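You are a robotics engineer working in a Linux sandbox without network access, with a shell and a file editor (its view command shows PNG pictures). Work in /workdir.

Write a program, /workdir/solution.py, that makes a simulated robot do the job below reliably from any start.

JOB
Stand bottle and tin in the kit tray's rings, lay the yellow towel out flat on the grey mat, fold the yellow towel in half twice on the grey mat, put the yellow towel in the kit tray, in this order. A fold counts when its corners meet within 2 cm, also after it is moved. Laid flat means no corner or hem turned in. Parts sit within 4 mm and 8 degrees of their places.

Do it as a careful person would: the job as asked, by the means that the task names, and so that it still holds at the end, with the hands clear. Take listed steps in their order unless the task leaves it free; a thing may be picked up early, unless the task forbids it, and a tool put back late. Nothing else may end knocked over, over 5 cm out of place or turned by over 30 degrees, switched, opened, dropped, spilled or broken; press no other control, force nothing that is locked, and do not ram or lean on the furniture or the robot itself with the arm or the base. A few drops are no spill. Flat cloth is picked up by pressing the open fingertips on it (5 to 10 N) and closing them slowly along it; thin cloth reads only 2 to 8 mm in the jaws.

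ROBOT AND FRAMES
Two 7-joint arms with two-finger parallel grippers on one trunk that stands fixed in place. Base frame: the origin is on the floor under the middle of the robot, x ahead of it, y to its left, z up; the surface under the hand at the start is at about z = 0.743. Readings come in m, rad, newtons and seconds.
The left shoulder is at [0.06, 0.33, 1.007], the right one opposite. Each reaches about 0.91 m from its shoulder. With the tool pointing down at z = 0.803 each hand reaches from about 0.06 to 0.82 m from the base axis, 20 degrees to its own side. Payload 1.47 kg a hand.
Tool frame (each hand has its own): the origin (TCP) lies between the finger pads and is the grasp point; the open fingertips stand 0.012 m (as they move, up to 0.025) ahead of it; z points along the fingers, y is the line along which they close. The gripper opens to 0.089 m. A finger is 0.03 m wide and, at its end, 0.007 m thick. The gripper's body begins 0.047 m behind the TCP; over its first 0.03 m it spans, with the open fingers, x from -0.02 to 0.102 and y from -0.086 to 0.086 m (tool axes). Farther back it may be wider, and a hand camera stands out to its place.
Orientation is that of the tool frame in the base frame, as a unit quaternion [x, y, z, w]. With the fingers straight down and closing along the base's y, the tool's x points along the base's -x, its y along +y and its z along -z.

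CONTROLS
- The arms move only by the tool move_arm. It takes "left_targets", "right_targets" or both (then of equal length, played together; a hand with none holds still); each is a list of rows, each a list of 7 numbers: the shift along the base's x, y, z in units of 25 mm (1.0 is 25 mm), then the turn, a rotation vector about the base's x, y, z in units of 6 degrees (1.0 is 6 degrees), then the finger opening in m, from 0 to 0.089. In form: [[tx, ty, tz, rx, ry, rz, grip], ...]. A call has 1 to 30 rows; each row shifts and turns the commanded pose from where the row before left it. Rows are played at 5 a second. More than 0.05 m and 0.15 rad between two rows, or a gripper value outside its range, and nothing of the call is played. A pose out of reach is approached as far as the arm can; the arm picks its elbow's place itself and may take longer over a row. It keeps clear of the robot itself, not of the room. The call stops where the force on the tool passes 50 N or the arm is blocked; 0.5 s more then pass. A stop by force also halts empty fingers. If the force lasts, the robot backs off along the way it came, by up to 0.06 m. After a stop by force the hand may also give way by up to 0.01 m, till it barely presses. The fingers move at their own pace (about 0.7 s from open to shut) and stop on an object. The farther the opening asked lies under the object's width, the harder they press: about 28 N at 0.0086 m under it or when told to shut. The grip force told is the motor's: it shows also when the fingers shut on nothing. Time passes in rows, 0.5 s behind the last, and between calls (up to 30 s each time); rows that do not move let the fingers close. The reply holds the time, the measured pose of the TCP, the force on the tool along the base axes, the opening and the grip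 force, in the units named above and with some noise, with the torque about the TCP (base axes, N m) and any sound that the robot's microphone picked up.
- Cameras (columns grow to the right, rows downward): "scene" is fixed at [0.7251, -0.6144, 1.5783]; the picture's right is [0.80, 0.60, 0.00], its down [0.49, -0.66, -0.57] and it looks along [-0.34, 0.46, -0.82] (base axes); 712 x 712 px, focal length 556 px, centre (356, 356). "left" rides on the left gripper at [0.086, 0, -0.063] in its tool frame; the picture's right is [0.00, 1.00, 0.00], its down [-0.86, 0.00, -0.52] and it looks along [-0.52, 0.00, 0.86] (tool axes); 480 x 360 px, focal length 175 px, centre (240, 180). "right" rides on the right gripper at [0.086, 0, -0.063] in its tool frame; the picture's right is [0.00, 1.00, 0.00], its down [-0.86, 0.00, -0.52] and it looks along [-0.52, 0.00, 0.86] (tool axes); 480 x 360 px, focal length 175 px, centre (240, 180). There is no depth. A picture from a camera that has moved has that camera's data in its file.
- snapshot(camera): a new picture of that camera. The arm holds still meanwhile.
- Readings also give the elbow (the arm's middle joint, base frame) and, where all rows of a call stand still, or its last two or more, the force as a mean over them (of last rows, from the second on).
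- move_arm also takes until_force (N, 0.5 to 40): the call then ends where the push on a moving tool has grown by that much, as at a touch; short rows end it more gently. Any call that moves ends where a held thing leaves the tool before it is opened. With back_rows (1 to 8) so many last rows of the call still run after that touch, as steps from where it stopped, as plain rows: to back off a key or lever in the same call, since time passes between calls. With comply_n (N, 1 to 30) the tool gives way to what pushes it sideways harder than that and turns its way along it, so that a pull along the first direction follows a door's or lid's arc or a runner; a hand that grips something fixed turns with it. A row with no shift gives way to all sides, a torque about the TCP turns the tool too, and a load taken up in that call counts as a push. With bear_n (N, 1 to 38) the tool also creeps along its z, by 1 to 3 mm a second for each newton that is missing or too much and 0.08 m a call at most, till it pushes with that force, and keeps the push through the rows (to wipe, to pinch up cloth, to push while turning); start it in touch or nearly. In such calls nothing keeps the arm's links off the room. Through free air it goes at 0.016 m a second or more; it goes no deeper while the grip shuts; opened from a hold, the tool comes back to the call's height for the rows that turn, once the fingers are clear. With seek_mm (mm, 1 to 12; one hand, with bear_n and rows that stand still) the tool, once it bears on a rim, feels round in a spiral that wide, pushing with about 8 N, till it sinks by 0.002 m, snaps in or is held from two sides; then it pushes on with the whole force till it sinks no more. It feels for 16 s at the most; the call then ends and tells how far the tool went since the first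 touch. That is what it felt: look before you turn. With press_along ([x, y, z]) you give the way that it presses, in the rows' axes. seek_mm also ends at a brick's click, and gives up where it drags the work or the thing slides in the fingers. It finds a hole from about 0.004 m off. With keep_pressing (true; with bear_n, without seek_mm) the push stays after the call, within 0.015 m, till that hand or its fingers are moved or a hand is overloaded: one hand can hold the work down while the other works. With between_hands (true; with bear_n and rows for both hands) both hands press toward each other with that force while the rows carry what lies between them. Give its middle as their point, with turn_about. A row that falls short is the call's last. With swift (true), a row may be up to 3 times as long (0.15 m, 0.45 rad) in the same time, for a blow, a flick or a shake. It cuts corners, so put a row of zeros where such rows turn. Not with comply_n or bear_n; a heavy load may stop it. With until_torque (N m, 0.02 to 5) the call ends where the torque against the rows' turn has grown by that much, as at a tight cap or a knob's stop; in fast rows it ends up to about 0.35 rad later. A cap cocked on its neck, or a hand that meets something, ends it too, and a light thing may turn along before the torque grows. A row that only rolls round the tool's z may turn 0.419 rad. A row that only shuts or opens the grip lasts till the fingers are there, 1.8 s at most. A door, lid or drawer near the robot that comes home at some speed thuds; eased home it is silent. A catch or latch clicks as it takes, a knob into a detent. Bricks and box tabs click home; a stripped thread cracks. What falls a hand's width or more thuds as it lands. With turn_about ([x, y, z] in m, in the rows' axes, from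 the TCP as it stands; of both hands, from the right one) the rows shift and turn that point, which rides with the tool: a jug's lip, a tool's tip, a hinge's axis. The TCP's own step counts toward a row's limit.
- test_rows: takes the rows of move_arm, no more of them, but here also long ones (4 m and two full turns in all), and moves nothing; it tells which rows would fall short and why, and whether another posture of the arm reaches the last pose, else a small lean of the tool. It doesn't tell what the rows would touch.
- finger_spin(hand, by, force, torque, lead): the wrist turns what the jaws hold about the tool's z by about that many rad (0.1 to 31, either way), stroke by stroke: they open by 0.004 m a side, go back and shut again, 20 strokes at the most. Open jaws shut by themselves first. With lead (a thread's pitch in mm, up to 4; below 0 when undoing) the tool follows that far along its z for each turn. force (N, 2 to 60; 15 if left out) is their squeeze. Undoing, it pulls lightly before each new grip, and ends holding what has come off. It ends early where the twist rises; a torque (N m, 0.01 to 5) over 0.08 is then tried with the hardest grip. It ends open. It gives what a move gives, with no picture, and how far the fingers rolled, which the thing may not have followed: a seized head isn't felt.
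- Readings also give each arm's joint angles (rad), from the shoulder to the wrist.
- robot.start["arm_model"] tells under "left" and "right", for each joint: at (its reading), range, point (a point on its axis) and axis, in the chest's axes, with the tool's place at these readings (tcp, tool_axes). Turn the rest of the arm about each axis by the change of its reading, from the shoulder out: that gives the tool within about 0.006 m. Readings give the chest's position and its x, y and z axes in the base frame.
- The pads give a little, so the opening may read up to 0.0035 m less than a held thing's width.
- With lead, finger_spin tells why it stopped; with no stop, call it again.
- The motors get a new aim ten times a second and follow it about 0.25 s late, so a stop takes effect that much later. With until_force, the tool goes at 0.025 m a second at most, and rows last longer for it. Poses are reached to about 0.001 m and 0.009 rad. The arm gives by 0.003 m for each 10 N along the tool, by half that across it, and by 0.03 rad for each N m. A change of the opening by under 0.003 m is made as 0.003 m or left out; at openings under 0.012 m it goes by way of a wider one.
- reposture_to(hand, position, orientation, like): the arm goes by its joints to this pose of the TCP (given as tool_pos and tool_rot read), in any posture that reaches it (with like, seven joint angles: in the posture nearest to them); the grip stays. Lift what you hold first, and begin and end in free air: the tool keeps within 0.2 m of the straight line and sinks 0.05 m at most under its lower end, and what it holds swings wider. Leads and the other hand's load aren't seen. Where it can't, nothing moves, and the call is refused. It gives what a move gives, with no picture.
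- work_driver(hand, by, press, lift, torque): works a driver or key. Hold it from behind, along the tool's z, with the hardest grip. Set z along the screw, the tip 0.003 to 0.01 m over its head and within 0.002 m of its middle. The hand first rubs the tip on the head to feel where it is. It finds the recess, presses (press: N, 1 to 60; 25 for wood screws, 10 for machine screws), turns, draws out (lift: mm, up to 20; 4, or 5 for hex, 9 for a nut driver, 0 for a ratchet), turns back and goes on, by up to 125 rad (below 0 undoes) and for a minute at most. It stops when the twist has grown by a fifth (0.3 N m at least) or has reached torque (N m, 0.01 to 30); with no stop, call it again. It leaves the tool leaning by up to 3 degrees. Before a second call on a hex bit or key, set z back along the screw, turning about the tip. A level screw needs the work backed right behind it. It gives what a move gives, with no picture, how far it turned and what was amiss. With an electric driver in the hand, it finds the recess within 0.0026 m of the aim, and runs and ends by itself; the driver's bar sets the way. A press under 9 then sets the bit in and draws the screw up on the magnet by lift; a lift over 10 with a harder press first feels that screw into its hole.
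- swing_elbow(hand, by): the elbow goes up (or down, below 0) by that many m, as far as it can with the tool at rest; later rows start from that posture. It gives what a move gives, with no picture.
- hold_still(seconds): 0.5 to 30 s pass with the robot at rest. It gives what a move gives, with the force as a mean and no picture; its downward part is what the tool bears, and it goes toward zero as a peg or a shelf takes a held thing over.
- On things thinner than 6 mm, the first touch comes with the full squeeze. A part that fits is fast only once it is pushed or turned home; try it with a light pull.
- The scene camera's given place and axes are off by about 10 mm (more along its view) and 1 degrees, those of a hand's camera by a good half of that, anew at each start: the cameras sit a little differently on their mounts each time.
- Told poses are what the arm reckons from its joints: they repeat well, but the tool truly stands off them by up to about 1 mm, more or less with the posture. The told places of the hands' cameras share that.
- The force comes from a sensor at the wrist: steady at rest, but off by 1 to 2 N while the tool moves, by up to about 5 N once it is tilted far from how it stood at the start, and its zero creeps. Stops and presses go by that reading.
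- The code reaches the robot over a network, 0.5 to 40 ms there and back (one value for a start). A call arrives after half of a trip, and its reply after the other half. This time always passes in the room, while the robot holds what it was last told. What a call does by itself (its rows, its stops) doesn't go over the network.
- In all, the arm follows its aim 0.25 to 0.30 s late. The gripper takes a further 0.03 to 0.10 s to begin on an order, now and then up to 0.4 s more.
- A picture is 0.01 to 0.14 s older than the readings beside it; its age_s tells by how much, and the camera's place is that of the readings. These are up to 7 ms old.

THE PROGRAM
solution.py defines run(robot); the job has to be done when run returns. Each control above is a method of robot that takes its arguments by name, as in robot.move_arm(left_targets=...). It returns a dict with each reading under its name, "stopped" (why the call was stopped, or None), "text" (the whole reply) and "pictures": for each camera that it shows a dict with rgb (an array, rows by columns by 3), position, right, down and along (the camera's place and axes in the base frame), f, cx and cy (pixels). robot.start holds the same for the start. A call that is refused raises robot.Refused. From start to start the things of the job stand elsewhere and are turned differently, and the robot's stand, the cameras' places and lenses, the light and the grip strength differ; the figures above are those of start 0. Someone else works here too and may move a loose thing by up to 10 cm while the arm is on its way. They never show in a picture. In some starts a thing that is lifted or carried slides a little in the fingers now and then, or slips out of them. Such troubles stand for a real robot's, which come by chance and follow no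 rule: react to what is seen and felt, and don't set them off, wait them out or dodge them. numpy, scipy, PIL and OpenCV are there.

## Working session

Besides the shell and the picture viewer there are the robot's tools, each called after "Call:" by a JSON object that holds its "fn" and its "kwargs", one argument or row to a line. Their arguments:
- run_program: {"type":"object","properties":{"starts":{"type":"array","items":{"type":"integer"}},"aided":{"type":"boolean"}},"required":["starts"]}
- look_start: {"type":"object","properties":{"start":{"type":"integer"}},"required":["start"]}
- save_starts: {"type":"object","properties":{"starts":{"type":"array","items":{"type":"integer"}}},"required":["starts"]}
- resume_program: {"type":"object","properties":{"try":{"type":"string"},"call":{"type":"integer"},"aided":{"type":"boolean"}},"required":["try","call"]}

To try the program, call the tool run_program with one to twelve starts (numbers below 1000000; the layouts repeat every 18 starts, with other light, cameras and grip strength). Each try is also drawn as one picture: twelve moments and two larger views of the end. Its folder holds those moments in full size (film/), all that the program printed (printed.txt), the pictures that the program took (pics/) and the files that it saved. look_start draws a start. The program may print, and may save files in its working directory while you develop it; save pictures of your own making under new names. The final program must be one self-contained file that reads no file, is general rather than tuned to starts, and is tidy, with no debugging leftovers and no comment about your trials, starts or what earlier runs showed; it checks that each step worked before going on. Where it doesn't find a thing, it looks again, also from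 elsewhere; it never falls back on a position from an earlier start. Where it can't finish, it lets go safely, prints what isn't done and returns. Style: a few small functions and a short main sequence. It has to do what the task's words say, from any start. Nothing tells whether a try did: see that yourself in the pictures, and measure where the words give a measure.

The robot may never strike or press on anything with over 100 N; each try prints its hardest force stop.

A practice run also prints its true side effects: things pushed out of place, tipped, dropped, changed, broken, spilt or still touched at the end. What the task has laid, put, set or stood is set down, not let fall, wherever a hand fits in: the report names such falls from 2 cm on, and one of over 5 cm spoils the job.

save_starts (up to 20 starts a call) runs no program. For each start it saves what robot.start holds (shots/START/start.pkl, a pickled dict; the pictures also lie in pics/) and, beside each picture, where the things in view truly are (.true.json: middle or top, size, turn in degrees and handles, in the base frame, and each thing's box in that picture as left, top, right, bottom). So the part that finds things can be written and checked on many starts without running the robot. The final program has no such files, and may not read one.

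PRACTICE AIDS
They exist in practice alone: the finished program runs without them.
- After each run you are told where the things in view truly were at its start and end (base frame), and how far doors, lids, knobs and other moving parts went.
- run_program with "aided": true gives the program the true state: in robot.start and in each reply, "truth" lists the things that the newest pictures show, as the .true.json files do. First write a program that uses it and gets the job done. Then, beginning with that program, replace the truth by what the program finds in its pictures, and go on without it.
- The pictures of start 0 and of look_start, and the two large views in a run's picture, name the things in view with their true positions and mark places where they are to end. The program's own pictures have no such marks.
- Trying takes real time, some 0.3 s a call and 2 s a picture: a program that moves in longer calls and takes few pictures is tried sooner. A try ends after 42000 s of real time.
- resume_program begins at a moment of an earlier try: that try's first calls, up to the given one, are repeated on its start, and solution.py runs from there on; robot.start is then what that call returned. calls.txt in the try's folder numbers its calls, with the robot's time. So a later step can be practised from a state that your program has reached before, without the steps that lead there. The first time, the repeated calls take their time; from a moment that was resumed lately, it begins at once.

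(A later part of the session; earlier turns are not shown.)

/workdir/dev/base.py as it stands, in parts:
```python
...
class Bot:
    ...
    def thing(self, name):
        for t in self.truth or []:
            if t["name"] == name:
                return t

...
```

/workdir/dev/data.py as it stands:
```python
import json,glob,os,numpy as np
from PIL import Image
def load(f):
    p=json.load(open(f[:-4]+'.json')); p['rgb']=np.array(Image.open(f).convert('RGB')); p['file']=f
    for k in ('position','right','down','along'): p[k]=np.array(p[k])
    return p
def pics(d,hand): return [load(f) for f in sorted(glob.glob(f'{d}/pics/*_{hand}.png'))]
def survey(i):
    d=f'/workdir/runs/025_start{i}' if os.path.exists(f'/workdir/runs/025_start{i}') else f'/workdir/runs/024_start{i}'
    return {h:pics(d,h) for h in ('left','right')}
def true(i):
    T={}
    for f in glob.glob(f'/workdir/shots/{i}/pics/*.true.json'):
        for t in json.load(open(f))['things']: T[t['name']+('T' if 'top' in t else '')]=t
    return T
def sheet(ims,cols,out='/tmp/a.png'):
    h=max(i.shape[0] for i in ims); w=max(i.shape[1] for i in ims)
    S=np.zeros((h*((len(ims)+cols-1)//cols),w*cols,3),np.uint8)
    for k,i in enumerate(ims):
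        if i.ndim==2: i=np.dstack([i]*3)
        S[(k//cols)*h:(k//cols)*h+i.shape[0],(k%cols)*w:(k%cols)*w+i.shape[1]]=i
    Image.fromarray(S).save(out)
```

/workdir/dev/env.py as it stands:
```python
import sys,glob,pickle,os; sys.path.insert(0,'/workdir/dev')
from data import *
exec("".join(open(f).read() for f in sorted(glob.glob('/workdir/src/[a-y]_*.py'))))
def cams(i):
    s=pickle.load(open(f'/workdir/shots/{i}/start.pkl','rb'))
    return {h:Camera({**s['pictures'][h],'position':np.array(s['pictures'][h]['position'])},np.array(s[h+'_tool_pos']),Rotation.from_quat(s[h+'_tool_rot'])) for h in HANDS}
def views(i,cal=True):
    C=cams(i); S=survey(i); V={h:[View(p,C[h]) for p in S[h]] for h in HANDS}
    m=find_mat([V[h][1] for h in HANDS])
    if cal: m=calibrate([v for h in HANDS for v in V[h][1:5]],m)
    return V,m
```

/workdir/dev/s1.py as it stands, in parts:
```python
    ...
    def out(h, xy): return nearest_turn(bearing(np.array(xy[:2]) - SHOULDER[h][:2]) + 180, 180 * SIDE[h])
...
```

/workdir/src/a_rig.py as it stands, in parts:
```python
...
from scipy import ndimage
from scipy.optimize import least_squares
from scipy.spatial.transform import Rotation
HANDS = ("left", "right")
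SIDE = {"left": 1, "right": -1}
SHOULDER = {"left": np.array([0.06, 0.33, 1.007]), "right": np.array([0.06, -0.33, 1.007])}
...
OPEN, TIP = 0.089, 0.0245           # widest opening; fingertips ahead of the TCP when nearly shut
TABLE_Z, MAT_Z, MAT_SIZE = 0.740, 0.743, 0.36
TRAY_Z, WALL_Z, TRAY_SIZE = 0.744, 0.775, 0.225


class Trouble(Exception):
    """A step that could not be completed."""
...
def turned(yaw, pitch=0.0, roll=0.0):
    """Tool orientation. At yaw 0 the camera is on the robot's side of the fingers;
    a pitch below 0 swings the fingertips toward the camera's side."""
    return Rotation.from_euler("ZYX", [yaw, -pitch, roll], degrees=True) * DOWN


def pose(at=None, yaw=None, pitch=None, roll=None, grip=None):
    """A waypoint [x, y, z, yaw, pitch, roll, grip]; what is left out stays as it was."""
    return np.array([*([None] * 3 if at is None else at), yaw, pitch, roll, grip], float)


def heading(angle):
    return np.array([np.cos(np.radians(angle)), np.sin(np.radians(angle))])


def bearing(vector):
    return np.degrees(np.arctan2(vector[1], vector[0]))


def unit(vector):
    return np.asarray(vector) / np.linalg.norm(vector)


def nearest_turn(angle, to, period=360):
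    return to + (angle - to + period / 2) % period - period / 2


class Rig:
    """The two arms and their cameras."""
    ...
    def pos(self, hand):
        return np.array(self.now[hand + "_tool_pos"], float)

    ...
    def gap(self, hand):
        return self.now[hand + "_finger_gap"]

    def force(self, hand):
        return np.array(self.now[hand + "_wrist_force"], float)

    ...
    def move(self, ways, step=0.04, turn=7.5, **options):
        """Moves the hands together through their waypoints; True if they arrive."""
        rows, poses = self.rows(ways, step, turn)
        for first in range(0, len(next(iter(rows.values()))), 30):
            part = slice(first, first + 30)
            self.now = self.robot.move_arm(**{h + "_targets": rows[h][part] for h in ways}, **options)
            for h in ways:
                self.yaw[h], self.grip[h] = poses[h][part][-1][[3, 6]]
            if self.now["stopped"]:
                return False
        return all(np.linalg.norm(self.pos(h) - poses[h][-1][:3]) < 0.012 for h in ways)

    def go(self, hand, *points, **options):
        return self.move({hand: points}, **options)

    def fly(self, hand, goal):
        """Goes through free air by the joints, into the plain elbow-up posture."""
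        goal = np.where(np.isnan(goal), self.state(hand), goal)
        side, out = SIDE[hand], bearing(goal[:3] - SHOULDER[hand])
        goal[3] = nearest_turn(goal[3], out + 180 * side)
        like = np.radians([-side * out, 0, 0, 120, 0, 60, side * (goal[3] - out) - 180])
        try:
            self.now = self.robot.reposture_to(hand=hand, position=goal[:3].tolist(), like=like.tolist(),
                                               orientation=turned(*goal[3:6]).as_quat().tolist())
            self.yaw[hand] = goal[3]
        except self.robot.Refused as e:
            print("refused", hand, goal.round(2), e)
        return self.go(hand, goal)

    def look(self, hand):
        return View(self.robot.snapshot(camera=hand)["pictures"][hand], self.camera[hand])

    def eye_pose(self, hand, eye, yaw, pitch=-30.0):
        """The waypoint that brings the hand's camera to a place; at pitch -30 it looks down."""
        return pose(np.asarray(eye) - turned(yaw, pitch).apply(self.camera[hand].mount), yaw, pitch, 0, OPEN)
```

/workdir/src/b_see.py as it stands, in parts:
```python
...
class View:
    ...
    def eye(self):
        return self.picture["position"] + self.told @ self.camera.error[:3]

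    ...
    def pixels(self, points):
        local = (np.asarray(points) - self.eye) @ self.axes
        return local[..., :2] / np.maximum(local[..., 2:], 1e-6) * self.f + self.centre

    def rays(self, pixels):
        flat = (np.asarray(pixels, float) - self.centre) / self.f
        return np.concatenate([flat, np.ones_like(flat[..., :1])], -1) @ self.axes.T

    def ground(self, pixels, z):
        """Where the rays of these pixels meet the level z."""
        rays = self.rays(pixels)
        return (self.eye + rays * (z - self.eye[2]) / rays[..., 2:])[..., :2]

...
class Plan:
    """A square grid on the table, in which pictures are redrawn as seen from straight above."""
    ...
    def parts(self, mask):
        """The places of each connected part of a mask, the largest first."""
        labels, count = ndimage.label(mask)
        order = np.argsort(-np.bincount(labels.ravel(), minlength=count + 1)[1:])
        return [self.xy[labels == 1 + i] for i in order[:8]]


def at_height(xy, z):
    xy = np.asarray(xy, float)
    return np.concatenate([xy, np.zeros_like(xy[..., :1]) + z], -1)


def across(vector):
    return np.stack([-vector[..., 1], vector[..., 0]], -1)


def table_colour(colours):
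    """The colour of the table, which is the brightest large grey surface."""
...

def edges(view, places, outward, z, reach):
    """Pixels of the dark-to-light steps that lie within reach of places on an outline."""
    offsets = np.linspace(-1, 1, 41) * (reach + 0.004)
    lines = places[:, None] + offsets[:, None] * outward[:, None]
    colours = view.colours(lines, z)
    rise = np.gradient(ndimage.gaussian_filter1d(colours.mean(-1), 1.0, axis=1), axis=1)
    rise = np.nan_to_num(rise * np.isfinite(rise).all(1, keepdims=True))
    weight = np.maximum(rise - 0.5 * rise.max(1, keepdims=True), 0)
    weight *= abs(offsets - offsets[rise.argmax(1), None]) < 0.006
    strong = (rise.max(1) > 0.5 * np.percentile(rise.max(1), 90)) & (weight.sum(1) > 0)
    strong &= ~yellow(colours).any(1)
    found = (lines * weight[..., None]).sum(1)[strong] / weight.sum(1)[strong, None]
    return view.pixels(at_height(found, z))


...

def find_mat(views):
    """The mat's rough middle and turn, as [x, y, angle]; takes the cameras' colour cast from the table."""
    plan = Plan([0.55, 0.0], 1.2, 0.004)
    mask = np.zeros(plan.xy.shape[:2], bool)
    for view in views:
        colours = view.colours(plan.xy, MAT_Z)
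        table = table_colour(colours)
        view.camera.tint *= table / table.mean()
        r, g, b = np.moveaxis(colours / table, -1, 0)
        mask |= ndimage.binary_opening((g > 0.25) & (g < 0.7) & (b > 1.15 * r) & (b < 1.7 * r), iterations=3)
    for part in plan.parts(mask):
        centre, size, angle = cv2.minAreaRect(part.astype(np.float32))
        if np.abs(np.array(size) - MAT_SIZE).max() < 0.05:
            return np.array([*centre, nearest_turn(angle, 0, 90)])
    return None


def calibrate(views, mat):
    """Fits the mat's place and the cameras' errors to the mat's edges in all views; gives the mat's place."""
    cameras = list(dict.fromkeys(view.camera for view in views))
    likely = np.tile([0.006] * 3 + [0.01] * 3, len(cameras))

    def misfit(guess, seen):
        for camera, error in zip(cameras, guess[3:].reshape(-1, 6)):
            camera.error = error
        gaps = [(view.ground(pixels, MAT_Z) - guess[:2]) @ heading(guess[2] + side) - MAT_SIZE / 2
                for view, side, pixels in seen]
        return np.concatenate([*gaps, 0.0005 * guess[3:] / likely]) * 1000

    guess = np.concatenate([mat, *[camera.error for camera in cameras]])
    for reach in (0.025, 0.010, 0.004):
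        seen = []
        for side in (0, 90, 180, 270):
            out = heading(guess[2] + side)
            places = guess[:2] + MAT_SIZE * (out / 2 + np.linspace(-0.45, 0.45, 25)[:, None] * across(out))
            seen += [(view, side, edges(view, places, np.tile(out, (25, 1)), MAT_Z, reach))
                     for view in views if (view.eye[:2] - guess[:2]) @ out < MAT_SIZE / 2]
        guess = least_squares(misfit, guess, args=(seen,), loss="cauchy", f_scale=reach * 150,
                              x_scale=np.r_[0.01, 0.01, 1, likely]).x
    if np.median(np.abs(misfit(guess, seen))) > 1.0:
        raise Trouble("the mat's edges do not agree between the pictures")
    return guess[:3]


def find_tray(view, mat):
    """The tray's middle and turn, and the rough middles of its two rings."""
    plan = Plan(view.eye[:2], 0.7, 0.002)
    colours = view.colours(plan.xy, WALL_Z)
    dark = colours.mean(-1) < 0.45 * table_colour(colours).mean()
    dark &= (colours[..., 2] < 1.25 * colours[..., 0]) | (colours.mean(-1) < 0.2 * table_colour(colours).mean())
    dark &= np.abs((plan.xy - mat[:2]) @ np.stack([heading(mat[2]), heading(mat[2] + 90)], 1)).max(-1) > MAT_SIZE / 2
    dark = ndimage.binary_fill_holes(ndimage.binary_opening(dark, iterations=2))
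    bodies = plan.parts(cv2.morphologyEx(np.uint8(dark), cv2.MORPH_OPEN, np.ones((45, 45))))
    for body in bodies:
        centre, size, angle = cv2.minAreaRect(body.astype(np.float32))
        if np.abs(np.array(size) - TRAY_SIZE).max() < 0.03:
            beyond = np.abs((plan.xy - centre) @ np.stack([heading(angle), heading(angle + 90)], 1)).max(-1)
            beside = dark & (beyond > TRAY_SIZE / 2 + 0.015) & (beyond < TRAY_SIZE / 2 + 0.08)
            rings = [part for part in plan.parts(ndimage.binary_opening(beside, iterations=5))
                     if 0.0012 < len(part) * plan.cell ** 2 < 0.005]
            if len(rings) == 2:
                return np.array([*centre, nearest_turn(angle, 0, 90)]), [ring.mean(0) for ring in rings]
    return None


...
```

View /tmp/a.png

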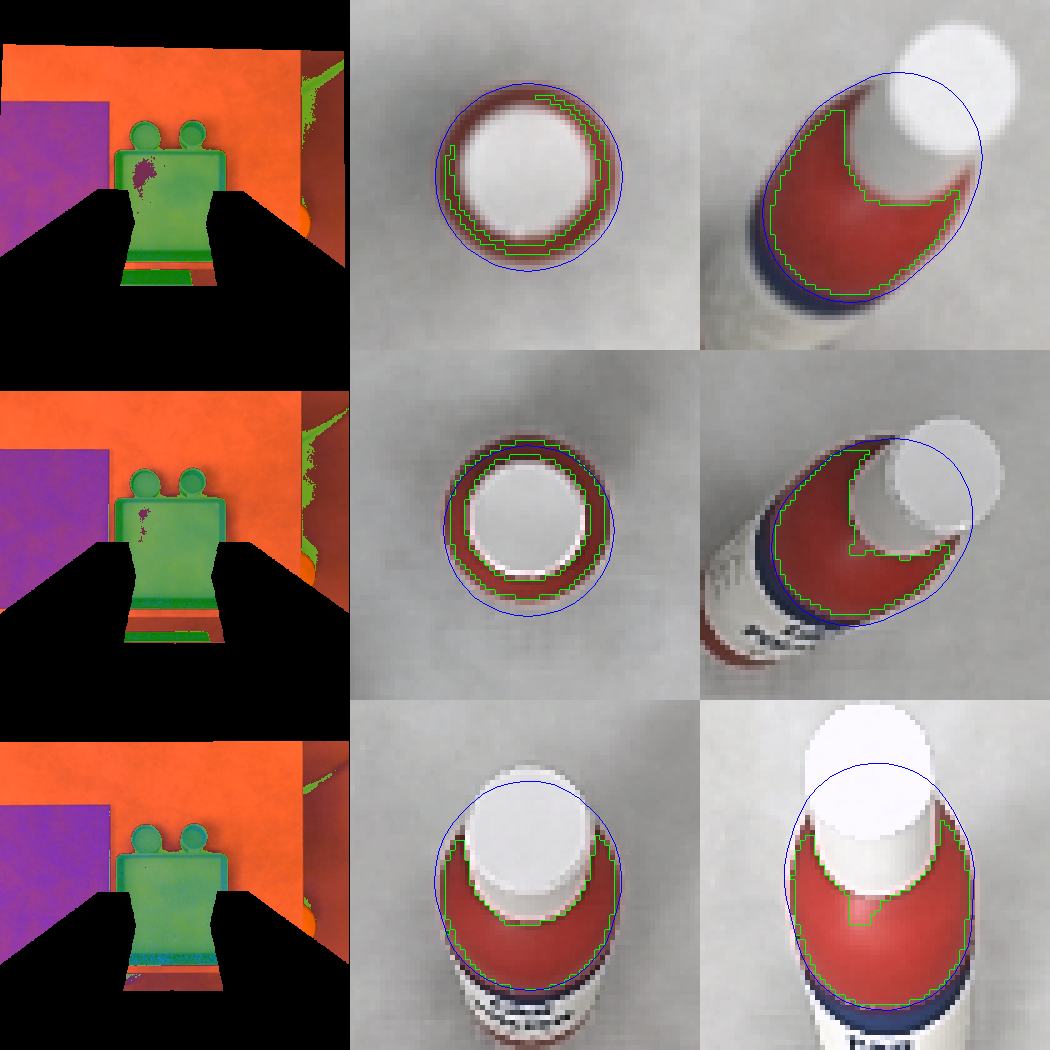

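```bash
cd /workdir; python3 - <<'EOF'
s=open('src/b_see.py').read()
a=s.index('def edges('); b=s.index('def find_mat(')
s=s[:a]+'''def darkness(colours):
    return -colours.mean(-1)


def redness(colours):
    r, g, b = np.moveaxis(colours, -1, 0)
    return (r - g - 2 * np.maximum(g - b, 0)) / (r + g + b + 60)


def blueness(colours):
    r, g, b = np.moveaxis(colours, -1, 0)
    return (b - r) / (r + g + b + 60) - 0.04


def yellowness(colours):
    r, g, b = np.moveaxis(colours, -1, 0)
    return (np.minimum(r, g) - b) / (r + g + b + 60)


def edges(view, places, outward, z, reach, tone):
    """How far outside each place on an outline the tone falls off; NaN where there is no clear edge."""
    offsets = np.linspace(-1, 1, 41) * (reach + 0.003)
    colours = view.colours(places[:, None] + offsets[:, None] * outward[:, None], z)
    fall = -np.gradient(ndimage.gaussian_filter1d(tone(colours), 1.0, axis=1), axis=1)
    fall = np.nan_to_num(fall * np.isfinite(fall).all(1, keepdims=True))
    peak = fall.max(1)
    weight = np.maximum(fall - 0.5 * peak[:, None], 0) * (abs(offsets - offsets[fall.argmax(1), None]) < 0.006)
    clear = peak > 0.4 * np.percentile(peak, 90)
    if tone is not yellowness:
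        clear &= ~(yellowness(colours) > COLOURED).any(1)
    return np.where(clear, weight @ offsets / (weight.sum(1) + 1e-9), np.nan)


'''+s[b:]
s=s.replace('''            seen += [(view, side, edges(view, places, np.tile(out, (25, 1)), MAT_Z, reach))
                     for view in views if (view.eye[:2] - guess[:2]) @ out < MAT_SIZE / 2]
''','''            for view in views:
                if (view.eye[:2] - guess[:2]) @ out < MAT_SIZE / 2:
                    found = places + edges(view, places, out[None], MAT_Z, reach, darkness)[:, None] * out
                    seen.append((view, side, view.pixels(at_height(found[np.isfinite(found[:, 0])], MAT_Z))))
''')
a=s.index('def find_tray(')
s=s[:a]+'''def find_tray(view):
    """The tray's middle and turn, and the rough middles of its two rings."""
    plan = Plan(view.eye[:2], 0.7, 0.002)
    colours = view.colours(plan.xy, WALL_Z)
    shade = colours / table_colour(colours)
    dark = (shade.mean(-1) < 0.5) & (shade[..., 2] - shade[..., 0] < 0.07)
    dark = ndimage.binary_fill_holes(ndimage.binary_opening(dark, iterations=2))
    for body in plan.parts(cv2.morphologyEx(np.uint8(dark), cv2.MORPH_OPEN, np.ones((45, 45)))):
        centre, size, angle = cv2.minAreaRect(body.astype(np.float32))
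        beyond = np.abs((plan.xy - centre) @ heading([angle, angle + 90])).max(-1) - TRAY_SIZE / 2
        blobs = plan.parts(ndimage.binary_opening(dark & (beyond > 0.012), iterations=5))
        rings = [blob.mean(0) for blob in blobs if 0.0012 < len(blob) * plan.cell ** 2 < 0.005
                 and np.linalg.norm(blob.mean(0) - centre) < 0.2]
        if np.abs(np.array(size) - TRAY_SIZE).max() < 0.03 and len(rings) == 2:
            return np.array([*centre, nearest_turn(angle, 0, 90)]), rings
    return None


def fit_round(view, outline, place, tone, foot=TABLE_Z):
    """Fits an upright round shape, given as (radius, height) pairs, to the edges in a view.
    Gives its place and by how much it looks wider than it should, or None."""
    spokes = heading(np.arange(0, 360, 6)).T
    shape = np.concatenate([at_height(radius * spokes, foot + height) for radius, height in outline])
    level, terms = shape[:, 2].mean(), at_height(spokes, 1.0)
    for reach in (0.012, 0.005, 0.002):
        cast = view.ground(view.pixels(shape + [*place, 0]), level)
        offsets = edges(view, cast[np.argmax(spokes @ cast.T, 1)], spokes, level, reach, tone)
        found = np.isfinite(offsets)
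        if found.sum() < 24:
            return None
        fit = least_squares(lambda x: terms[found] @ x - offsets[found] * 1000, np.zeros(3),
                            loss="cauchy", f_scale=reach * 200)
        place = place + fit.x[:2] / 1000
    DBG.append(np.sum(np.abs(fit.fun) < 0.8))
    return (place, fit.x[2] / 1000) if np.sum(np.abs(fit.fun) < 0.8) >= 22 else None


def find_thing(view, thing, foot=TABLE_Z):
    """Where the bottle or the tin stands upright, from the blobs of its colour; or None."""
    level = foot + np.mean(thing.outline, 0)[1]
    labels, count = ndimage.label(thing.tone(view.rgb) > COLOURED)
    sizes = np.bincount(labels.ravel(), minlength=count + 1)[1:]
    for label in [1 + i for i in np.argsort(-sizes)[:6] if sizes[i] > 30]:
        blob = np.argwhere(labels == label)[:, ::-1]
        place = view.ground((blob.min(0) + blob.max(0)) / 2, level)
        fit = view.rays(blob.mean(0))[2] < -0.3 and fit_round(view, thing.outline, place, thing.tone, foot)
        if fit and abs(fit[1]) < 0.002:
            DBG.append(fit[1]*1000)
            return fit[0]
    return None


Thing = namedtuple("Thing", "name width height hold tone outline ring")
BOTTLE = Thing("bottle", 0.044, 0.122, 0.074, redness, ((0.022, 0.077), (0.022, 0.092), (0.019, 0.1)), (0.0263, 0.040))
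TIN = Thing("tin", 0.055, 0.040, 0.030, blueness, ((0.0275, 0.002), (0.0275, 0.039)), (0.0327, 0.016))
DBG = []


'''
open('src/b_see.py','w').write(s)
s=open('src/a_rig.py').read()
s=s.replace("0.744, 0.775, 0.225\n","0.744, 0.775, 0.225\nCOLOURED = 0.11                     # a colour's tone from which on a pixel counts as having it\n")
open('src/a_rig.py','w').write(s)
EOF
cat > dev/t_things.py <<'EOF'
exec(open('/workdir/dev/env.py').read())
E={'bottle':[],'tin':[]}; miss=[]; RG=[]
for i in range(18):
    V,m=views(i); T=true(i); tc=np.array(T['kit trayT']['top'][:2])
    for k,dy,th in ((6,0.055,TIN),(7,-0.045,BOTTLE)):
        c=fit_round(V['right'][k],[th.ring],tc+[0.145+0.006,dy+0.004],darkness)
        RG.append([*((c[0]-tc)*1000),c[1]*1000,DBG[-1]] if c else [np.nan]*4)
    for th,n in ((BOTTLE,'polish bottle'),(TIN,'wax tin')):
        c=np.array(T[n]['centre'])
        for h in HANDS:
          for k,v in enumerate(V[h]):
            p=find_thing(v,th); u=unit(c[:2]-v.eye[:2]); ang=np.degrees(np.arctan2(np.linalg.norm(c[:2]-v.eye[:2]),v.eye[2]-c[2]))
            px=v.pixels(c+[[0,0,0.03],[0,0,-0.02]]); vis=(px>25).all() and (px<[455,200]).all()
            if p is not None: E[th.name].append((i,k,ang,(p-c[:2])@u*1000,(p-c[:2])@across(u)*1000,DBG[-1],DBG[-2]))
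            elif vis and k: miss.append((i,th.name,h,k,round(ang)))
print(miss); RG=np.array(RG)
for r in (RG[::2],RG[1::2]): print(np.isnan(r[:,0]).sum(),np.nanmean(r,0).round(1),np.nanstd(r,0).round(1),np.nanmin(r[:,3]))
for n,e in E.items():
    e=np.array(e); bad=np.hypot(e[:,3],e[:,4])>8; print(n,'bad',e[bad].round(1).tolist())
    for a in range(0,70,10):
        s=e[~bad&(e[:,2]>=a)&(e[:,2]<a+10)]
        if len(s): print(a,len(s),s[:,3:].mean(0).round(1),s[:,3:].std(0).round(1))
EOF
python3 dev/t_things.py
```

```text
[(0, 'bottle', 'left', 1, 30), (0, 'bottle', 'right', 1, 48), (0, 'tin', 'left', 1, 10), (0, 'tin', 'left', 2, 50), (3, 'tin', 'left', 1, 22), (5, 'bottle', 'left', 1, 23), (5, 'tin', 'left', 1, 28), (6, 'bottle', 'right', 1, 48), (6, 'tin', 'right', 1, 48), (6, 'tin', 'right', 2, 46), (7, 'bottle', 'left', 1, 29), (7, 'bottle', 'right', 1, 51), (7, 'tin', 'left', 1, 16), (8, 'bottle', 'right', 1, 48), (8, 'tin', 'right', 1, 50), (9, 'bottle', 'left', 1, 20), (9, 'tin', 'left', 1, 15), (10, 'bottle', 'left', 1, 35), (10, 'tin', 'left', 1, 20), (11, 'bottle', 'left', 1, 29), (11, 'tin', 'left', 1, 8), (13, 'tin', 'right', 1, 49), (14, 'tin', 'right', 1, 46), (15, 'bottle', 'left', 1, 17), (15, 'bottle', 'right', 1, 46), (15, 'tin', 'left', 1, 10), (16, 'bottle', 'left', 1, 25), (16, 'tin', 'left', 1, 14), (17, 'bottle', 'right', 1, 48)]
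0 [ 1.457e+02  5.550e+01 -1.000e-01  3.460e+01] [1.1 1.4 0.2 1.8] 31.0
0 [146.9 -44.7  -0.9  32.9] [1.2 1.5 0.4 2.9] 29.0
bottle bad []
0 17 [-0.3 -0.3 -1.6 58.9] [1.2 1.  0.2 4.5]
10 3 [-2.8 -0.  -1.3 38. ] [1.  1.2 0.1 5. ]
20 15 [-2.1  0.5 -1.5 35.7] [1.3 0.7 0.2 4.3]
30 10 [-1.7  0.  -1.5 33.3] [1.  0.7 0.2 2.8]
40 25 [-0.2  0.9 -1.3 30.6] [1.2 1.2 0.5 2.2]
50 11 [-0.7  0.2 -1.3 27.2] [1.8 0.9 0.6 1.6]
tin bad []
0 19 [-0.1 -0.1 -0.9 60. ] [1.1 1.1 0.3 0. ]
10 3 [ 0.8 -0.1 -1.2 49. ] [1.7 0.  0.2 1.4]
20 11 [ 0.6  0.6 -1.4 46. ] [1.6 1.1 0.4 9.4]
30 18 [ 0.4  0.9 -1.2 51.9] [0.9 1.3 0.4 7.4]
40 32 [ 1.5  0.5 -1.4 50.2] [ 1.4  1.5  0.4 10.1]
50 11 [ 1.6  0.6 -1.6 43.1] [ 1.2  1.3  0.4 11.5]
60 1 [ 2.5 -1.6 -1.6 43. ] [0. 0. 0. 0.]
```

```bash
cd /workdir; python3 - <<'EOF'
s=open('src/b_see.py').read()
a=s.index('def darkness('); b=s.index('def edges(')
s=s[:a]+'''def darkness(colours):
    return -colours.mean(-1)


def redness(colours):
    r, g, b = np.moveaxis(colours, -1, 0)
    return r - g - 2 * np.maximum(g - b, 0)


def blueness(colours):
    return colours[..., 2] - 1.25 * colours[..., 0]


def yellowness(colours):
    return colours[..., :2].min(-1) - colours[..., 2]


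def has(tone, colours):
    return tone(colours) > 0.11 * (colours.sum(-1) + 60)


'''+s[b:]
s=s.replace("~(yellowness(colours) > COLOURED).any(1)","~has(yellowness, colours).any(1)").replace("thing.tone(view.rgb) > COLOURED","has(thing.tone, view.rgb)")
open('src/b_see.py','w').write(s)
s=open('src/a_rig.py').read()
s=s.replace("COLOURED = 0.11                     # a colour's tone from which on a pixel counts as having it\n","")
open('src/a_rig.py','w').write(s)
EOF
python3 dev/t_things.py
```

```text
[]
0 [ 1.457e+02  5.550e+01 -1.000e-01  3.460e+01] [1.1 1.4 0.2 1.8] 31.0
0 [146.9 -44.7  -0.9  32.9] [1.2 1.5 0.4 2.9] 29.0
bottle bad [[1.0, 7.0, 42.1, -11.0, 0.5, -1.7, 25.0], [1.0, 2.0, 51.3, -14.8, -1.3, -1.2, 22.0], [3.0, 2.0, 45.9, -12.8, 2.0, -1.3, 22.0]]
0 17 [-0.2 -0.3 -0.9 58.3] [1.3 1.  0.1 4.3]
10 4 [-1.7 -0.4 -0.9 40.8] [1.  1.2 0.2 1.1]
20 20 [-1.   0.7 -1.1 36.6] [1.2 0.9 0.2 3.6]
30 13 [-0.9  0.2 -1.1 35.2] [1.  0.8 0.2 2.8]
40 30 [ 0.8  0.9 -0.8 32.3] [1.1 1.3 0.3 2.6]
50 18 [ 0.3  0.1 -0.9 30.9] [1.5 1.2 0.6 2.9]
tin bad []
0 22 [ 0.1 -0.  -0.6 59.6] [1.3 1.1 0.4 1.2]
10 7 [ 1.   0.1 -1.1 50.9] [1.4 0.6 0.5 2.3]
20 13 [ 0.5  0.6 -0.7 46.1] [1.5 1.1 0.3 9.6]
30 20 [ 0.2  1.1 -0.6 55.2] [0.9 1.2 0.4 5.6]
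40 42 [ 1.4  0.6 -0.7 51. ] [ 1.3  1.5  0.3 10.5]
50 29 [ 1.2  0.5 -0.9 43.9] [ 1.6  1.6  0.4 10.9]
60 3 [ 2.6 -0.3 -0.4 40. ] [1.7 0.9 0.3 2.9]
```

```bash
cd /workdir; python3 - <<'EOF'
s=open('src/b_see.py').read()
a=s.index('def fit_round(')
s=s[:a]+'''def fit_round(view, outline, place, tone, foot=TABLE_Z):
    """Fits an upright round shape, given as (radius, height) pairs, to the edges in a view.
    Gives its place and the share of its outline that is seen to fit."""
    spokes = heading(np.arange(0, 360, 6)).T
    shape = np.concatenate([at_height(radius * spokes, foot + height) for radius, height in outline])
    level = shape[:, 2].mean()
    for reach in (0.012, 0.005, 0.002):
        cast = view.ground(view.pixels(shape + [*place, 0]), level)
        offsets = edges(view, cast[np.argmax(spokes @ cast.T, 1)], spokes, level, reach, tone) * 1000
        found = np.isfinite(offsets)
        if found.sum() < 20:
            return place, 0.0
        fit = least_squares(lambda shift: spokes[found] @ shift - offsets[found], np.zeros(2),
                            loss="cauchy", f_scale=reach * 200)
        place = place + fit.x / 1000
    return place, np.sum(np.abs(fit.fun) < 1.0) / len(spokes)


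def find_thing(view, thing, foot=TABLE_Z):
    """Where the bottle or the tin stands upright, from the blobs of its colour; or None."""
    labels, count = ndimage.label(has(thing.tone, view.rgb))
    sizes = np.bincount(labels.ravel(), minlength=count + 1)[1:]
    fits = [(None, 0.38)]
    for label in [1 + i for i in np.argsort(-sizes)[:6] if sizes[i] > 30]:
        blob = np.argwhere(labels == label)[:, ::-1]
        middle = (blob.min(0) + blob.max(0)) / 2
        if unit(view.rays(middle))[2] < -0.45:
            place = view.ground(middle, foot + np.mean(thing.outline, 0)[1])
            fits.append(fit_round(view, thing.outline, place, thing.tone, foot))
    DBG.append(sorted([f[1] for f in fits[1:]]+[0,0])[-2:])
    return max(fits, key=lambda fit: fit[1])[0]


Thing = namedtuple("Thing", "name width height hold tone outline ring")
BOTTLE = Thing("bottle", 0.044, 0.122, 0.074, redness, ((0.021, 0.077), (0.021, 0.092), (0.018, 0.1)), (0.0263, 0.040))
TIN = Thing("tin", 0.055, 0.040, 0.030, blueness, ((0.027, 0.002), (0.027, 0.039)), (0.0327, 0.016))
DBG = []


'''
open('src/b_see.py','w').write(s)
s=open('dev/t_things.py').read()
s=s.replace("RG.append([*((c[0]-tc)*1000),c[1]*1000,DBG[-1]] if c else [np.nan]*4)","RG.append([*((c[0]-tc)*1000),100*fit_round(V['right'][k],[(TIN if th is BOTTLE else BOTTLE).ring],tc+[0.145,dy],darkness)[1],c[1]*100])").replace("DBG[-1],DBG[-2]","100*DBG[-1][0],100*DBG[-1][1]")
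s=s.replace("s[:,3:].std(0).round(1))","s[:,3:].std(0).round(1),s[:,5].max().round(),s[:,6].min().round())")
open('dev/t_things.py','w').write(s)
EOF
python3 dev/t_things.py
```

```text
[]
0 [145.5  55.5  37.2  56.7] [1.  1.4 2.8 2.5] 51.66666666666667
0 [145.8 -45.1  32.8  45.5] [1.  1.6 3.8 6.4] 33.33333333333333
bottle bad [[7.0, 3.0, 57.0, -100.3, -3.8, 20.0, 38.3]]
0 17 [-0.2 -0.3  0.  97.8] [1.3 1.  0.  6.6] 0.0 72.0
10 4 [-1.7 -0.3  0.  68.8] [1.  1.2 0.  1.4] 0.0 67.0
20 20 [-0.8  0.7  0.  63.1] [1.1 0.8 0.  5.9] 0.0 47.0
30 14 [-0.7  0.1  8.5 60.6] [ 0.8  0.7 11.5  6.9] 28.0 38.0
40 31 [ 0.7  0.8 18.  57.5] [ 1.   1.4 11.9  5.9] 48.0 45.0
50 19 [ 0.6  0.2 17.3 50.2] [ 1.2  1.1 12.5  3.9] 32.0 43.0
tin bad []
0 22 [-0.  -0.   1.  95.2] [ 1.2  1.1  4.5 12. ] 22.0 63.0
10 7 [ 0.4  0.2  0.  73.6] [ 1.3  0.6  0.  12. ] 0.0 58.0
20 13 [ 0.3  0.6  0.  74.2] [ 1.5  1.1  0.  17.4] 0.0 55.0
30 21 [ 0.2  1.   0.8 85.2] [ 1.   1.2  3.5 18.1] 17.0 42.0
40 44 [ 1.4  0.6  4.2 79.9] [ 1.4  1.5  7.3 19.4] 22.0 42.0
50 29 [ 1.5  0.6  3.2 68.3] [ 1.6  1.8  7.2 17.3] 22.0 42.0
60 2 [ 3.7 -0.5  0.  77.5] [0.7 1.1 0.  7.5] 0.0 70.0
```

```bash
cd /workdir; python3 - <<'EOF'
s=open('src/b_see.py').read()
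s=s.replace("(None, 0.38)","(None, 0.41)").replace('''    DBG.append(sorted([f[1] for f in fits[1:]]+[0,0])[-2:])\n''','').replace("DBG = []\n","")
s=s.replace("(0.0263, 0.040))","((0.0263, 0.0), (0.0263, 0.040)))").replace("(0.0327, 0.016))","((0.0327, 0.0), (0.0327, 0.016)))")
open('src/b_see.py','w').write(s)
exec(open('dev/env.py').read())
VV=[views(i)[0]['right'] for i in range(0,18,2)]; TC=[np.array(true(i)['kit trayT']['top'][:2]) for i in range(0,18,2)]
for name,dy,rs,hs in (('tin',0.055,(0.032,0.0325,0.033),(0.012,0.016,0.02,0.024)),('bot',-0.045,(0.0255,0.026,0.0265,0.027),(0.032,0.036,0.04,0.044,0.048))):
    for r in rs:
        print(name,r,[(h,int(100*np.mean([fit_round(V[k],((r,0),(r,h)),tc+[0.1455,dy],darkness)[1] for V,tc in zip(VV,TC) for k in (5,6,7)]))) for h in hs])
EOF
```

```text
tin 0.032 [(0.012, 45), (0.016, 58), (0.02, 65), (0.024, 48)]
tin 0.0325 [(0.012, 51), (0.016, 65), (0.02, 50), (0.024, 42)]
tin 0.033 [(0.012, 57), (0.016, 60), (0.02, 44), (0.024, 37)]
bot 0.0255 [(0.032, 37), (0.036, 46), (0.04, 63), (0.044, 55), (0.048, 48)]
bot 0.026 [(0.032, 43), (0.036, 53), (0.04, 64), (0.044, 51), (0.048, 45)]
bot 0.0265 [(0.032, 47), (0.036, 65), (0.04, 54), (0.044, 45), (0.048, 41)]
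bot 0.027 [(0.032, 54), (0.036, 65), (0.04, 47), (0.044, 41), (0.048, 35)]
```

```bash
cd /workdir; sed -i 's/((0.0263, 0.0), (0.0263, 0.040))/((0.026, 0.0), (0.026, 0.039))/; s/((0.0327, 0.0), (0.0327, 0.016))/((0.0325, 0.0), (0.0325, 0.016))/' src/b_see.py
python3 - <<'EOF'
s=open('src/a_rig.py').read()
s=s.replace('''        except self.robot.Refused as e:
            print("refused", hand, goal.round(2), e)
''','''        except self.robot.Refused as e:
            log("refused", hand, goal.round(2), e)
''')
a=s.index('    def eye_pose(')
s=s[:a]+'''    def eye_pose(self, hand, eye, yaw, pitch):
        """The waypoint that brings the hand's camera to a place."""
        return pose(np.asarray(eye) - turned(yaw, pitch).apply(self.camera[hand].mount), yaw, pitch, 0, OPEN)

    def look_from(self, hand, eye, pitch=-12.0):
        self.fly(hand, self.eye_pose(hand, eye, 180 * SIDE[hand], pitch))
        return self.look(hand)

    def rise(self, hand, z=0.96):
        if self.pos(hand)[2] < z - 0.01:
            self.go(hand, pose([None, None, z]))

    def park(self, hand):
        self.rise(hand)
        self.fly(hand, pose([0.45, 0.5 * SIDE[hand], 1.05], 180 * SIDE[hand], 0, 0, OPEN))


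'''
s=s.replace('''            if self.now["stopped"]:
                return False
''','''            note(self)
            if self.now["stopped"]:
                return False
''')
open('src/a_rig.py','w').write(s)
EOF
cat > src/c_things.py <<'EOF'
# ---------------------------------------------------------------- the table

class Table:
    """Where the mat and the tray are. Places on the mat are given ahead of and left of its middle."""

    def __init__(self, mat):
        self.middle, self.turn = mat[:2], mat[2]
        self.axes = heading([self.turn, self.turn + 90])
        self.tray, self.rings = None, {}

    def at(self, ahead, left):
        return self.middle + self.axes @ [ahead, left]

    def local(self, xy):
        return (np.asarray(xy) - self.middle) @ self.axes

    def floor(self, xy):
        return MAT_Z if np.abs(self.local(xy)).max() < MAT_SIZE / 2 else TABLE_Z


def survey(rig):
    """Finds the mat, and uses its edges to correct the poses of both hands' cameras."""
    for x, y in ((0.56, 0.25), (0.48, 0.2), (0.66, 0.2)):
        views = [rig.look_from(h, [x, y * SIDE[h], 1.17], -30) for h in HANDS]
        mat = find_mat(views)
        if mat is not None:
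            break
    else:
        raise Trouble("the mat was not found")
    for hand, other in (HANDS, HANDS[::-1]):
        rig.park(other)
        side = SIDE[hand]
        views.append(rig.look_from(hand, [mat[0] - 0.03, mat[1] + 0.04 * side, 1.10], -20))
        for yaw in (90, 180, 270):
            rig.go(hand, pose([mat[0], mat[1] + 0.05 * side, 0.92], yaw * side, 0))
            views.append(rig.look(hand))
    return Table(calibrate(views, mat))


def locate_tray(rig, table):
    """Finds the tray, and tells its rings apart by their width."""
    for ahead, left in ((-0.01, -0.3), (0.07, -0.3), (-0.07, -0.38), (0.0, -0.2)):
        view = rig.look_from("right", [*table.at(ahead, left), 1.13])
        found = find_tray(view)
        if found:
            table.tray, rings = found
            rings.sort(key=lambda ring: fit_round(view, TIN.ring, ring, darkness)[1]
                       - fit_round(view, BOTTLE.ring, ring, darkness)[1])
            table.rings = {BOTTLE: rings[0], TIN: rings[1]}
            log("tray", table.tray, rings, [[fit_round(view, t.ring, r, darkness)[1] for t in (BOTTLE, TIN)] for r in rings])
            return
    raise Trouble("the tray was not found")


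# ---------------------------------------------------------------- bottle and tin

def distance(hand, xy):
    return np.linalg.norm(np.asarray(xy) - SHOULDER[hand][:2])


def lean_for(hand, *places):
    """The pitch that the hand needs to reach all these places."""
    far = max(distance(hand, xy) for xy in places)
    return -np.interp(far, [0.68, 0.75, 0.80, 0.84, 0.87], [0, 15, 30, 45, 62])


def holding(hand, thing, xy, foot, pitch, grip=None):
    """The waypoint at which the hand holds the thing with its foot at that place and height."""
    yaw = 180 * SIDE[hand] + (bearing(xy - SHOULDER[hand][:2]) if pitch < -1 else 0)
    tcp = np.array([*xy, foot + thing.hold]) - turned(yaw, pitch).apply([0, 0, 0.012])
    return pose(tcp, yaw, pitch, 0, grip)


def search(rig, table, thing, hand, near=None):
    """Looks for a standing thing, first where it is expected, then all over the table."""
    side = SIDE[hand]
    eyes = [(0.68, 0.22 * side), (0.78, 0.2 * side), (0.66, 0.42 * side), (0.55, 0.0), (0.42, 0.3 * side)]
    for eye in ([] if near is None else [near]) + eyes:
        view = rig.look_from(hand, [*eye, 1.14], -30)
        place = find_thing(view, thing)
        if place is not None:
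            return place, view
    return None, view


def pick(rig, table, hand, thing, place, goal):
    """Takes the thing from about that place, leaning as far as is needed there and at the goal.
    Gives its true place, or None if it is not in the hand."""
    for _ in range(4):
        floor, pitch = table.floor(place), lean_for(hand, place, goal)
        above = holding(hand, thing, place, floor + 0.08, pitch, OPEN)
        rig.fly(hand, rig.eye_pose(hand, [*place, 1.0], above[3], pitch))
        seen = find_thing(rig.look(hand), thing, floor)
        log("pick", hand, thing.name, place, seen, pitch)
        if seen is None:
            return None
        shift, place = np.linalg.norm(seen - place), seen
        if shift > 0.015:
            continue
        rig.go(hand, holding(hand, thing, place, floor + 0.08, pitch))
        again = find_thing(rig.look(hand), thing, floor)
        log("  again", again, true_place(rig, thing))
        if again is not None and np.linalg.norm(again - place) < 0.006:
            rig.go(hand, holding(hand, thing, place, floor + 0.03, pitch), step=0.02)
            if rig.go(hand, holding(hand, thing, place, floor, pitch), until_force=8):
                rig.go(hand, pose(grip=thing.width + 0.008), pose(grip=thing.width - 0.007), pose())
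                log("  gripped", rig.gap(hand), rig.now[hand + "_finger_force"], true_place(rig, thing))
                if holds(rig, hand, thing):
                    return place, pitch
            rig.go(hand, pose(grip=OPEN))
        rig.rise(hand)
    return None


def holds(rig, hand, thing):
    return abs(rig.gap(hand) - thing.width) < 0.0045 and rig.now[hand + "_finger_force"] > 8


def set_down(rig, hand, thing, xy, floor, pitch):
    """Lowers the held thing till it bears; gives how far above the floor its foot then seems to be."""
    target = holding(hand, thing, xy, floor, pitch)
    rig.go(hand, target - [0, 0, 0.005, 0, 0, 0, 0], until_force=4, step=0.004)
    log("  set down", rig.pos(hand) - target[:3], rig.force(hand), true_place(rig, thing))
    return rig.pos(hand)[2] - target[2]


def let_go(rig, hand, thing):
    rig.go(hand, pose(grip=thing.width + 0.012), pose(), pose(rig.pos(hand) + [0, 0, 0.07]), step=0.02)
    rig.go(hand, pose([None, None, 0.96], grip=OPEN))


def detour(hand, start, goal, obstacles):
    """A place to pass on the way that keeps clear of the obstacles, and the clearance then left."""
    grid = Plan((start + goal) / 2, 0.6, 0.03).xy.reshape(-1, 2)
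    vias = np.array([xy for xy in grid if distance(hand, xy) <= max(distance(hand, start), distance(hand, goal))])
    shares = np.linspace(0.1, 1, 10)[:, None]
    ways = np.concatenate([end + shares * (vias[:, None] - end) for end in (start, goal)], 1)
    room = KDTree(obstacles).query(ways)[0].min(1)
    length = np.linalg.norm(vias - start, axis=1) + np.linalg.norm(vias - goal, axis=1)
    best = np.argmin(length + 20 * np.maximum(0.06 - room, 0))
    return vias[best], room[best]


def obstacles_in(view, thing):
    """Places taken up by the towel and by the other of the two things."""
    plan = Plan([0.6, 0.15], 0.9, 0.01)
    places = [plan.xy[has(yellowness, view.colours(plan.xy, 0.75))], [[9.0, 9.0]]]
    other = TIN if thing is BOTTLE else BOTTLE
    place = find_thing(view, other)
    if place is not None:
        margin = other.width / 2 + (0.06 if other is BOTTLE else 0)
        places += [place + margin * heading(np.arange(0, 360, 20)).T, [place]]
    return np.concatenate(places)


def bring(rig, table, thing, spot):
    """The left hand brings a thing to a spot on the mat, where the right hand reaches it."""
    place = None
    for _ in range(4):
        place, view = search(rig, table, thing, "left", place)
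        if place is None:
            break
        if np.linalg.norm(place - spot) < 0.03:
            return
        taken = pick(rig, table, "left", thing, place, spot)
        if taken:
            place, pitch = taken
            via, room = detour("left", place, spot, obstacles_in(view, thing))
            foot = MAT_Z + (0.018 if room > 0.035 else 0.044)
            log("  via", via, room)
            rig.go("left", *[holding("left", thing, xy, foot, pitch) for xy in (place, via, spot)], step=0.025)
            if holds(rig, "left", thing):
                set_down(rig, "left", thing, spot, MAT_Z, pitch)
                let_go(rig, "left", thing)
                return
            log("  LOST", true_place(rig, thing))
            place = rig.pos("left")[:2]
            let_go(rig, "left", thing)
    raise Trouble(f"the {thing.name} could not be brought to the mat")


def insert(rig, table, thing, place):
    """Carries the held thing over the tray, looks at its ring and lowers it in; True if it is seated."""
    ring, rim = table.rings[thing], TABLE_Z + thing.ring[1][1]
    foot = max(rim, WALL_Z) + 0.010
    beside = ring - turned(-180).apply(rig.camera["right"].mount)[:2]
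    rig.go("right", *[holding("right", thing, xy, foot, 0) for xy in (place, beside)], step=0.025)
    if not holds(rig, "right", thing):
        return False
    ring, share = fit_round(rig.look("right"), thing.ring, ring, darkness)
    log("ring", ring, share, true_place(rig, thing), rig.pos("right"))
    table.rings[thing] = ring
    rig.go("right", holding("right", thing, ring, foot, 0), step=0.02)
    if set_down(rig, "right", thing, ring, TRAY_Z, 0) > 0.005:
        rig.go("right", pose(), pose(), bear_n=8, seek_mm=6)
        log("  SEEK", rig.now["text"][-400:])
    return True


def seated(rig, table, thing):
    ring = table.rings[thing]
    rig.go("right", rig.eye_pose("right", [*ring, 1.0], -180, 0))
    place = find_thing(rig.look("right"), thing, TRAY_Z)
    log("seated?", place, ring, true_place(rig, thing))
    return place is not None and np.linalg.norm(place - ring) < 0.004


def stand_in_rings(rig, table):
    """The tall bottle is moved out of the way first and put in last, so that it is never in the hand's way."""
    spots = {BOTTLE: table.at(-0.08, -0.03), TIN: table.at(0.09, 0.03)}
    rig.park("right")
    for thing in (BOTTLE, TIN):
        bring(rig, table, thing, spots[thing])
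    rig.park("left")
    locate_tray(rig, table)
    for thing in (TIN, BOTTLE):
        place = spots[thing]
        for _ in range(4):
            taken = pick(rig, table, "right", thing, place, place)
            if taken:
                insert(rig, table, thing, taken[0])
                let_go(rig, "right", thing)
                if seated(rig, table, thing):
                    break
            place, _ = search(rig, table, thing, "right", place)
            if place is None:
                raise Trouble(f"the {thing.name} is lost")
        else:
            raise Trouble(f"the {thing.name} is not in its ring")


EOF
sed -i 's/^from scipy.optimize import least_squares/from scipy.optimize import least_squares\nfrom scipy.spatial import KDTree/' src/a_rig.py
cat > dev/dbg.py <<'EOF'


LOG = open("log.txt", "w")


def fmt(a):
    if isinstance(a, str): return a
    if isinstance(a, (list, tuple)): return "[" + " ".join(fmt(x) for x in a) + "]"
    if isinstance(a, np.ndarray): return fmt(a.tolist())
    if isinstance(a, (float, np.floating)): return f"{a:.4f}".rstrip("0").replace("0.", ".") if abs(a) < 1 else f"{a:.3f}".rstrip("0") if abs(a) < 2 else f"{a:.1f}"
    return str(a)


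def log(*a):
    print(*[fmt(x) for x in a], file=LOG, flush=True)


def note(rig):
    s = rig.now
    for l in s["text"].split("\n"):
        if "out of reach" in l: log("   !!", s["time_s"], l[:10], l[l.find(": row"):][:130])
    if s["stopped"] and "as much as was asked" not in s["stopped"]: log("   !! stop", s["time_s"], s["stopped"][:150])


def truth(rig, name):
    if "truth" not in rig.robot.start: return None
    for cam in ("scene", "right", "left"):
        for t in rig.robot.snapshot(camera=cam).get("truth", []):
            if name in t["name"]: return t


def true_place(rig, thing):
    ts = [t for t in rig.now.get("truth", []) if thing.name in t["name"]]
    t = truth(rig, thing.name)
    return t and ["true", t["centre"][:2], t["foot_top_z"][0], t["tilt"]]


def show(rig, tag="", hands=HANDS):
    s = rig.now
    log(tag, "t", s["time_s"], *[f"| {h[0]} {fmt(s[h+'_tool_pos'])} F{fmt(s[h+'_wrist_force'])} gap {s[h+'_finger_gap']} {s[h+'_finger_force']}" for h in hands])
EOF
cat > dev/m1.py <<'EOF'


def run(robot):
    rig = Rig(robot)
    try:
        table = survey(rig)
        log("mat", table.middle, table.turn, truth(rig, "mat"), [rig.camera[h].error for h in HANDS])
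        stand_in_rings(rig, table)
    except Trouble as e:
        print("TROUBLE", e)
EOF
cat > dev/mk.sh <<'EOF'
#!/bin/bash
cd /workdir; cat src/[a-y]_*.py dev/dbg.py dev/$1.py > solution.py; python3 -m py_compile solution.py; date
EOF
chmod +x dev/mk.sh; dev/mk.sh m1
```

```text
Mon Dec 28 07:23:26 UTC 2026
```

Call:
{"fn": "run_program", "kwargs": {
  "starts": [0,3,13],
  "aided": true
}}

```text
start 0: the program ran to its end; ended at 139 s after 116 calls; force stops 0; side effects: none; picture: runs/026_start0/film.png
truly, at the start (base frame, m): polish bottle middle [0.681, 0.111, 0.801], turned -45.0 degrees; wax tin middle [0.585, 0.234, 0.76], turned -76.0 degrees; yellow towel middle [0.304, 0.205, 0.758], its own corners [[0.215, 0.309, 0.759], [0.288, 0.253, 0.741], [0.276, 0.049, 0.744], [0.428, 0.167, 0.741]], 32% lying open; grey mat top [0.395, -0.095, 0.743], turned -90.0 degrees; kit tray top [0.348, -0.413, 0.744], turned -90.0 degrees; kit tray middle [0.381, -0.413, 0.757], turned -90.0 degrees
truly, at the end (base frame, m): polish bottle middle [0.494, -0.459, 0.805], turned -45.0 degrees; wax tin middle [0.494, -0.358, 0.764], turned -78.0 degrees; yellow towel middle [0.304, 0.205, 0.758], its own corners [[0.215, 0.309, 0.759], [0.288, 0.253, 0.741], [0.276, 0.049, 0.744], [0.428, 0.167, 0.741]], 32% lying open; grey mat top [0.395, -0.095, 0.743], turned -90.0 degrees; kit tray top [0.348, -0.413, 0.744], turned -90.0 degrees; kit tray middle [0.381, -0.413, 0.757], turned -90.0 degrees

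start 3: the program ran to its end; ended at 119 s after 104 calls; force stops 0; side effects: none; picture: runs/026_start3/film.png
truly, at the start (base frame, m): polish bottle middle [0.846, -0.016, 0.801], turned 137.0 degrees; wax tin middle [0.715, 0.279, 0.76], turned -62.0 degrees; yellow towel middle [0.551, 0.187, 0.758], its own corners [[0.512, 0.303, 0.741], [0.544, 0.19, 0.741], [0.454, 0.096, 0.741], [0.655, 0.164, 0.741]], 31% lying open; grey mat top [0.595, -0.145, 0.743], turned -90.0 degrees; kit tray top [0.548, -0.463, 0.744], turned -90.0 degrees; kit tray middle [0.581, -0.463, 0.757], turned -90.0 degrees
truly, at the end (base frame, m): polish bottle middle [0.699, -0.096, 0.765], turned 82.0 degrees; wax tin middle [0.715, 0.279, 0.76], turned -62.0 degrees; yellow towel middle [0.551, 0.187, 0.758], its own corners [[0.512, 0.303, 0.741], [0.544, 0.19, 0.741], [0.454, 0.096, 0.741], [0.655, 0.164, 0.741]], 31% lying open; grey mat top [0.595, -0.145, 0.743], turned -90.0 degrees; kit tray top [0.548, -0.463, 0.744], turned -90.0 degrees; kit tray middle [0.581, -0.463, 0.757], turned -90.0 degrees
TROUBLE the bottle could not be brought to the mat

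start 13: the program ran to its end; ended at 167 s after 133 calls; force stops 0; side effects: none; picture: runs/026_start13/film.png
truly, at the start (base frame, m): polish bottle middle [0.902, 0.147, 0.801], turned -110.0 degrees; wax tin middle [0.752, 0.169, 0.76], turned -151.0 degrees; yellow towel middle [0.511, 0.231, 0.756], its own corners [[0.504, 0.349, 0.789], [0.527, 0.265, 0.741], [0.372, 0.21, 0.732], [0.567, 0.102, 0.742]], 33% lying open; grey mat top [0.595, -0.095, 0.743], turned -90.0 degrees; kit tray top [0.548, -0.413, 0.744], turned -90.0 degrees; kit tray middle [0.581, -0.413, 0.757], turned -90.0 degrees
truly, at the end (base frame, m): polish bottle middle [0.515, -0.125, 0.804], turned -144.0 degrees; wax tin middle [0.696, -0.354, 0.764], turned -170.0 degrees; yellow towel middle [0.511, 0.231, 0.756], its own corners [[0.504, 0.349, 0.789], [0.527, 0.265, 0.741], [0.372, 0.21, 0.732], [0.567, 0.102, 0.742]], 33% lying open; grey mat top [0.595, -0.095, 0.743], turned -90.0 degrees; kit tray top [0.55, -0.409, 0.744], turned -90.0 degrees; kit tray middle [0.582, -0.409, 0.757], turned -90.0 degrees
TROUBLE the tin is not in its ring
```

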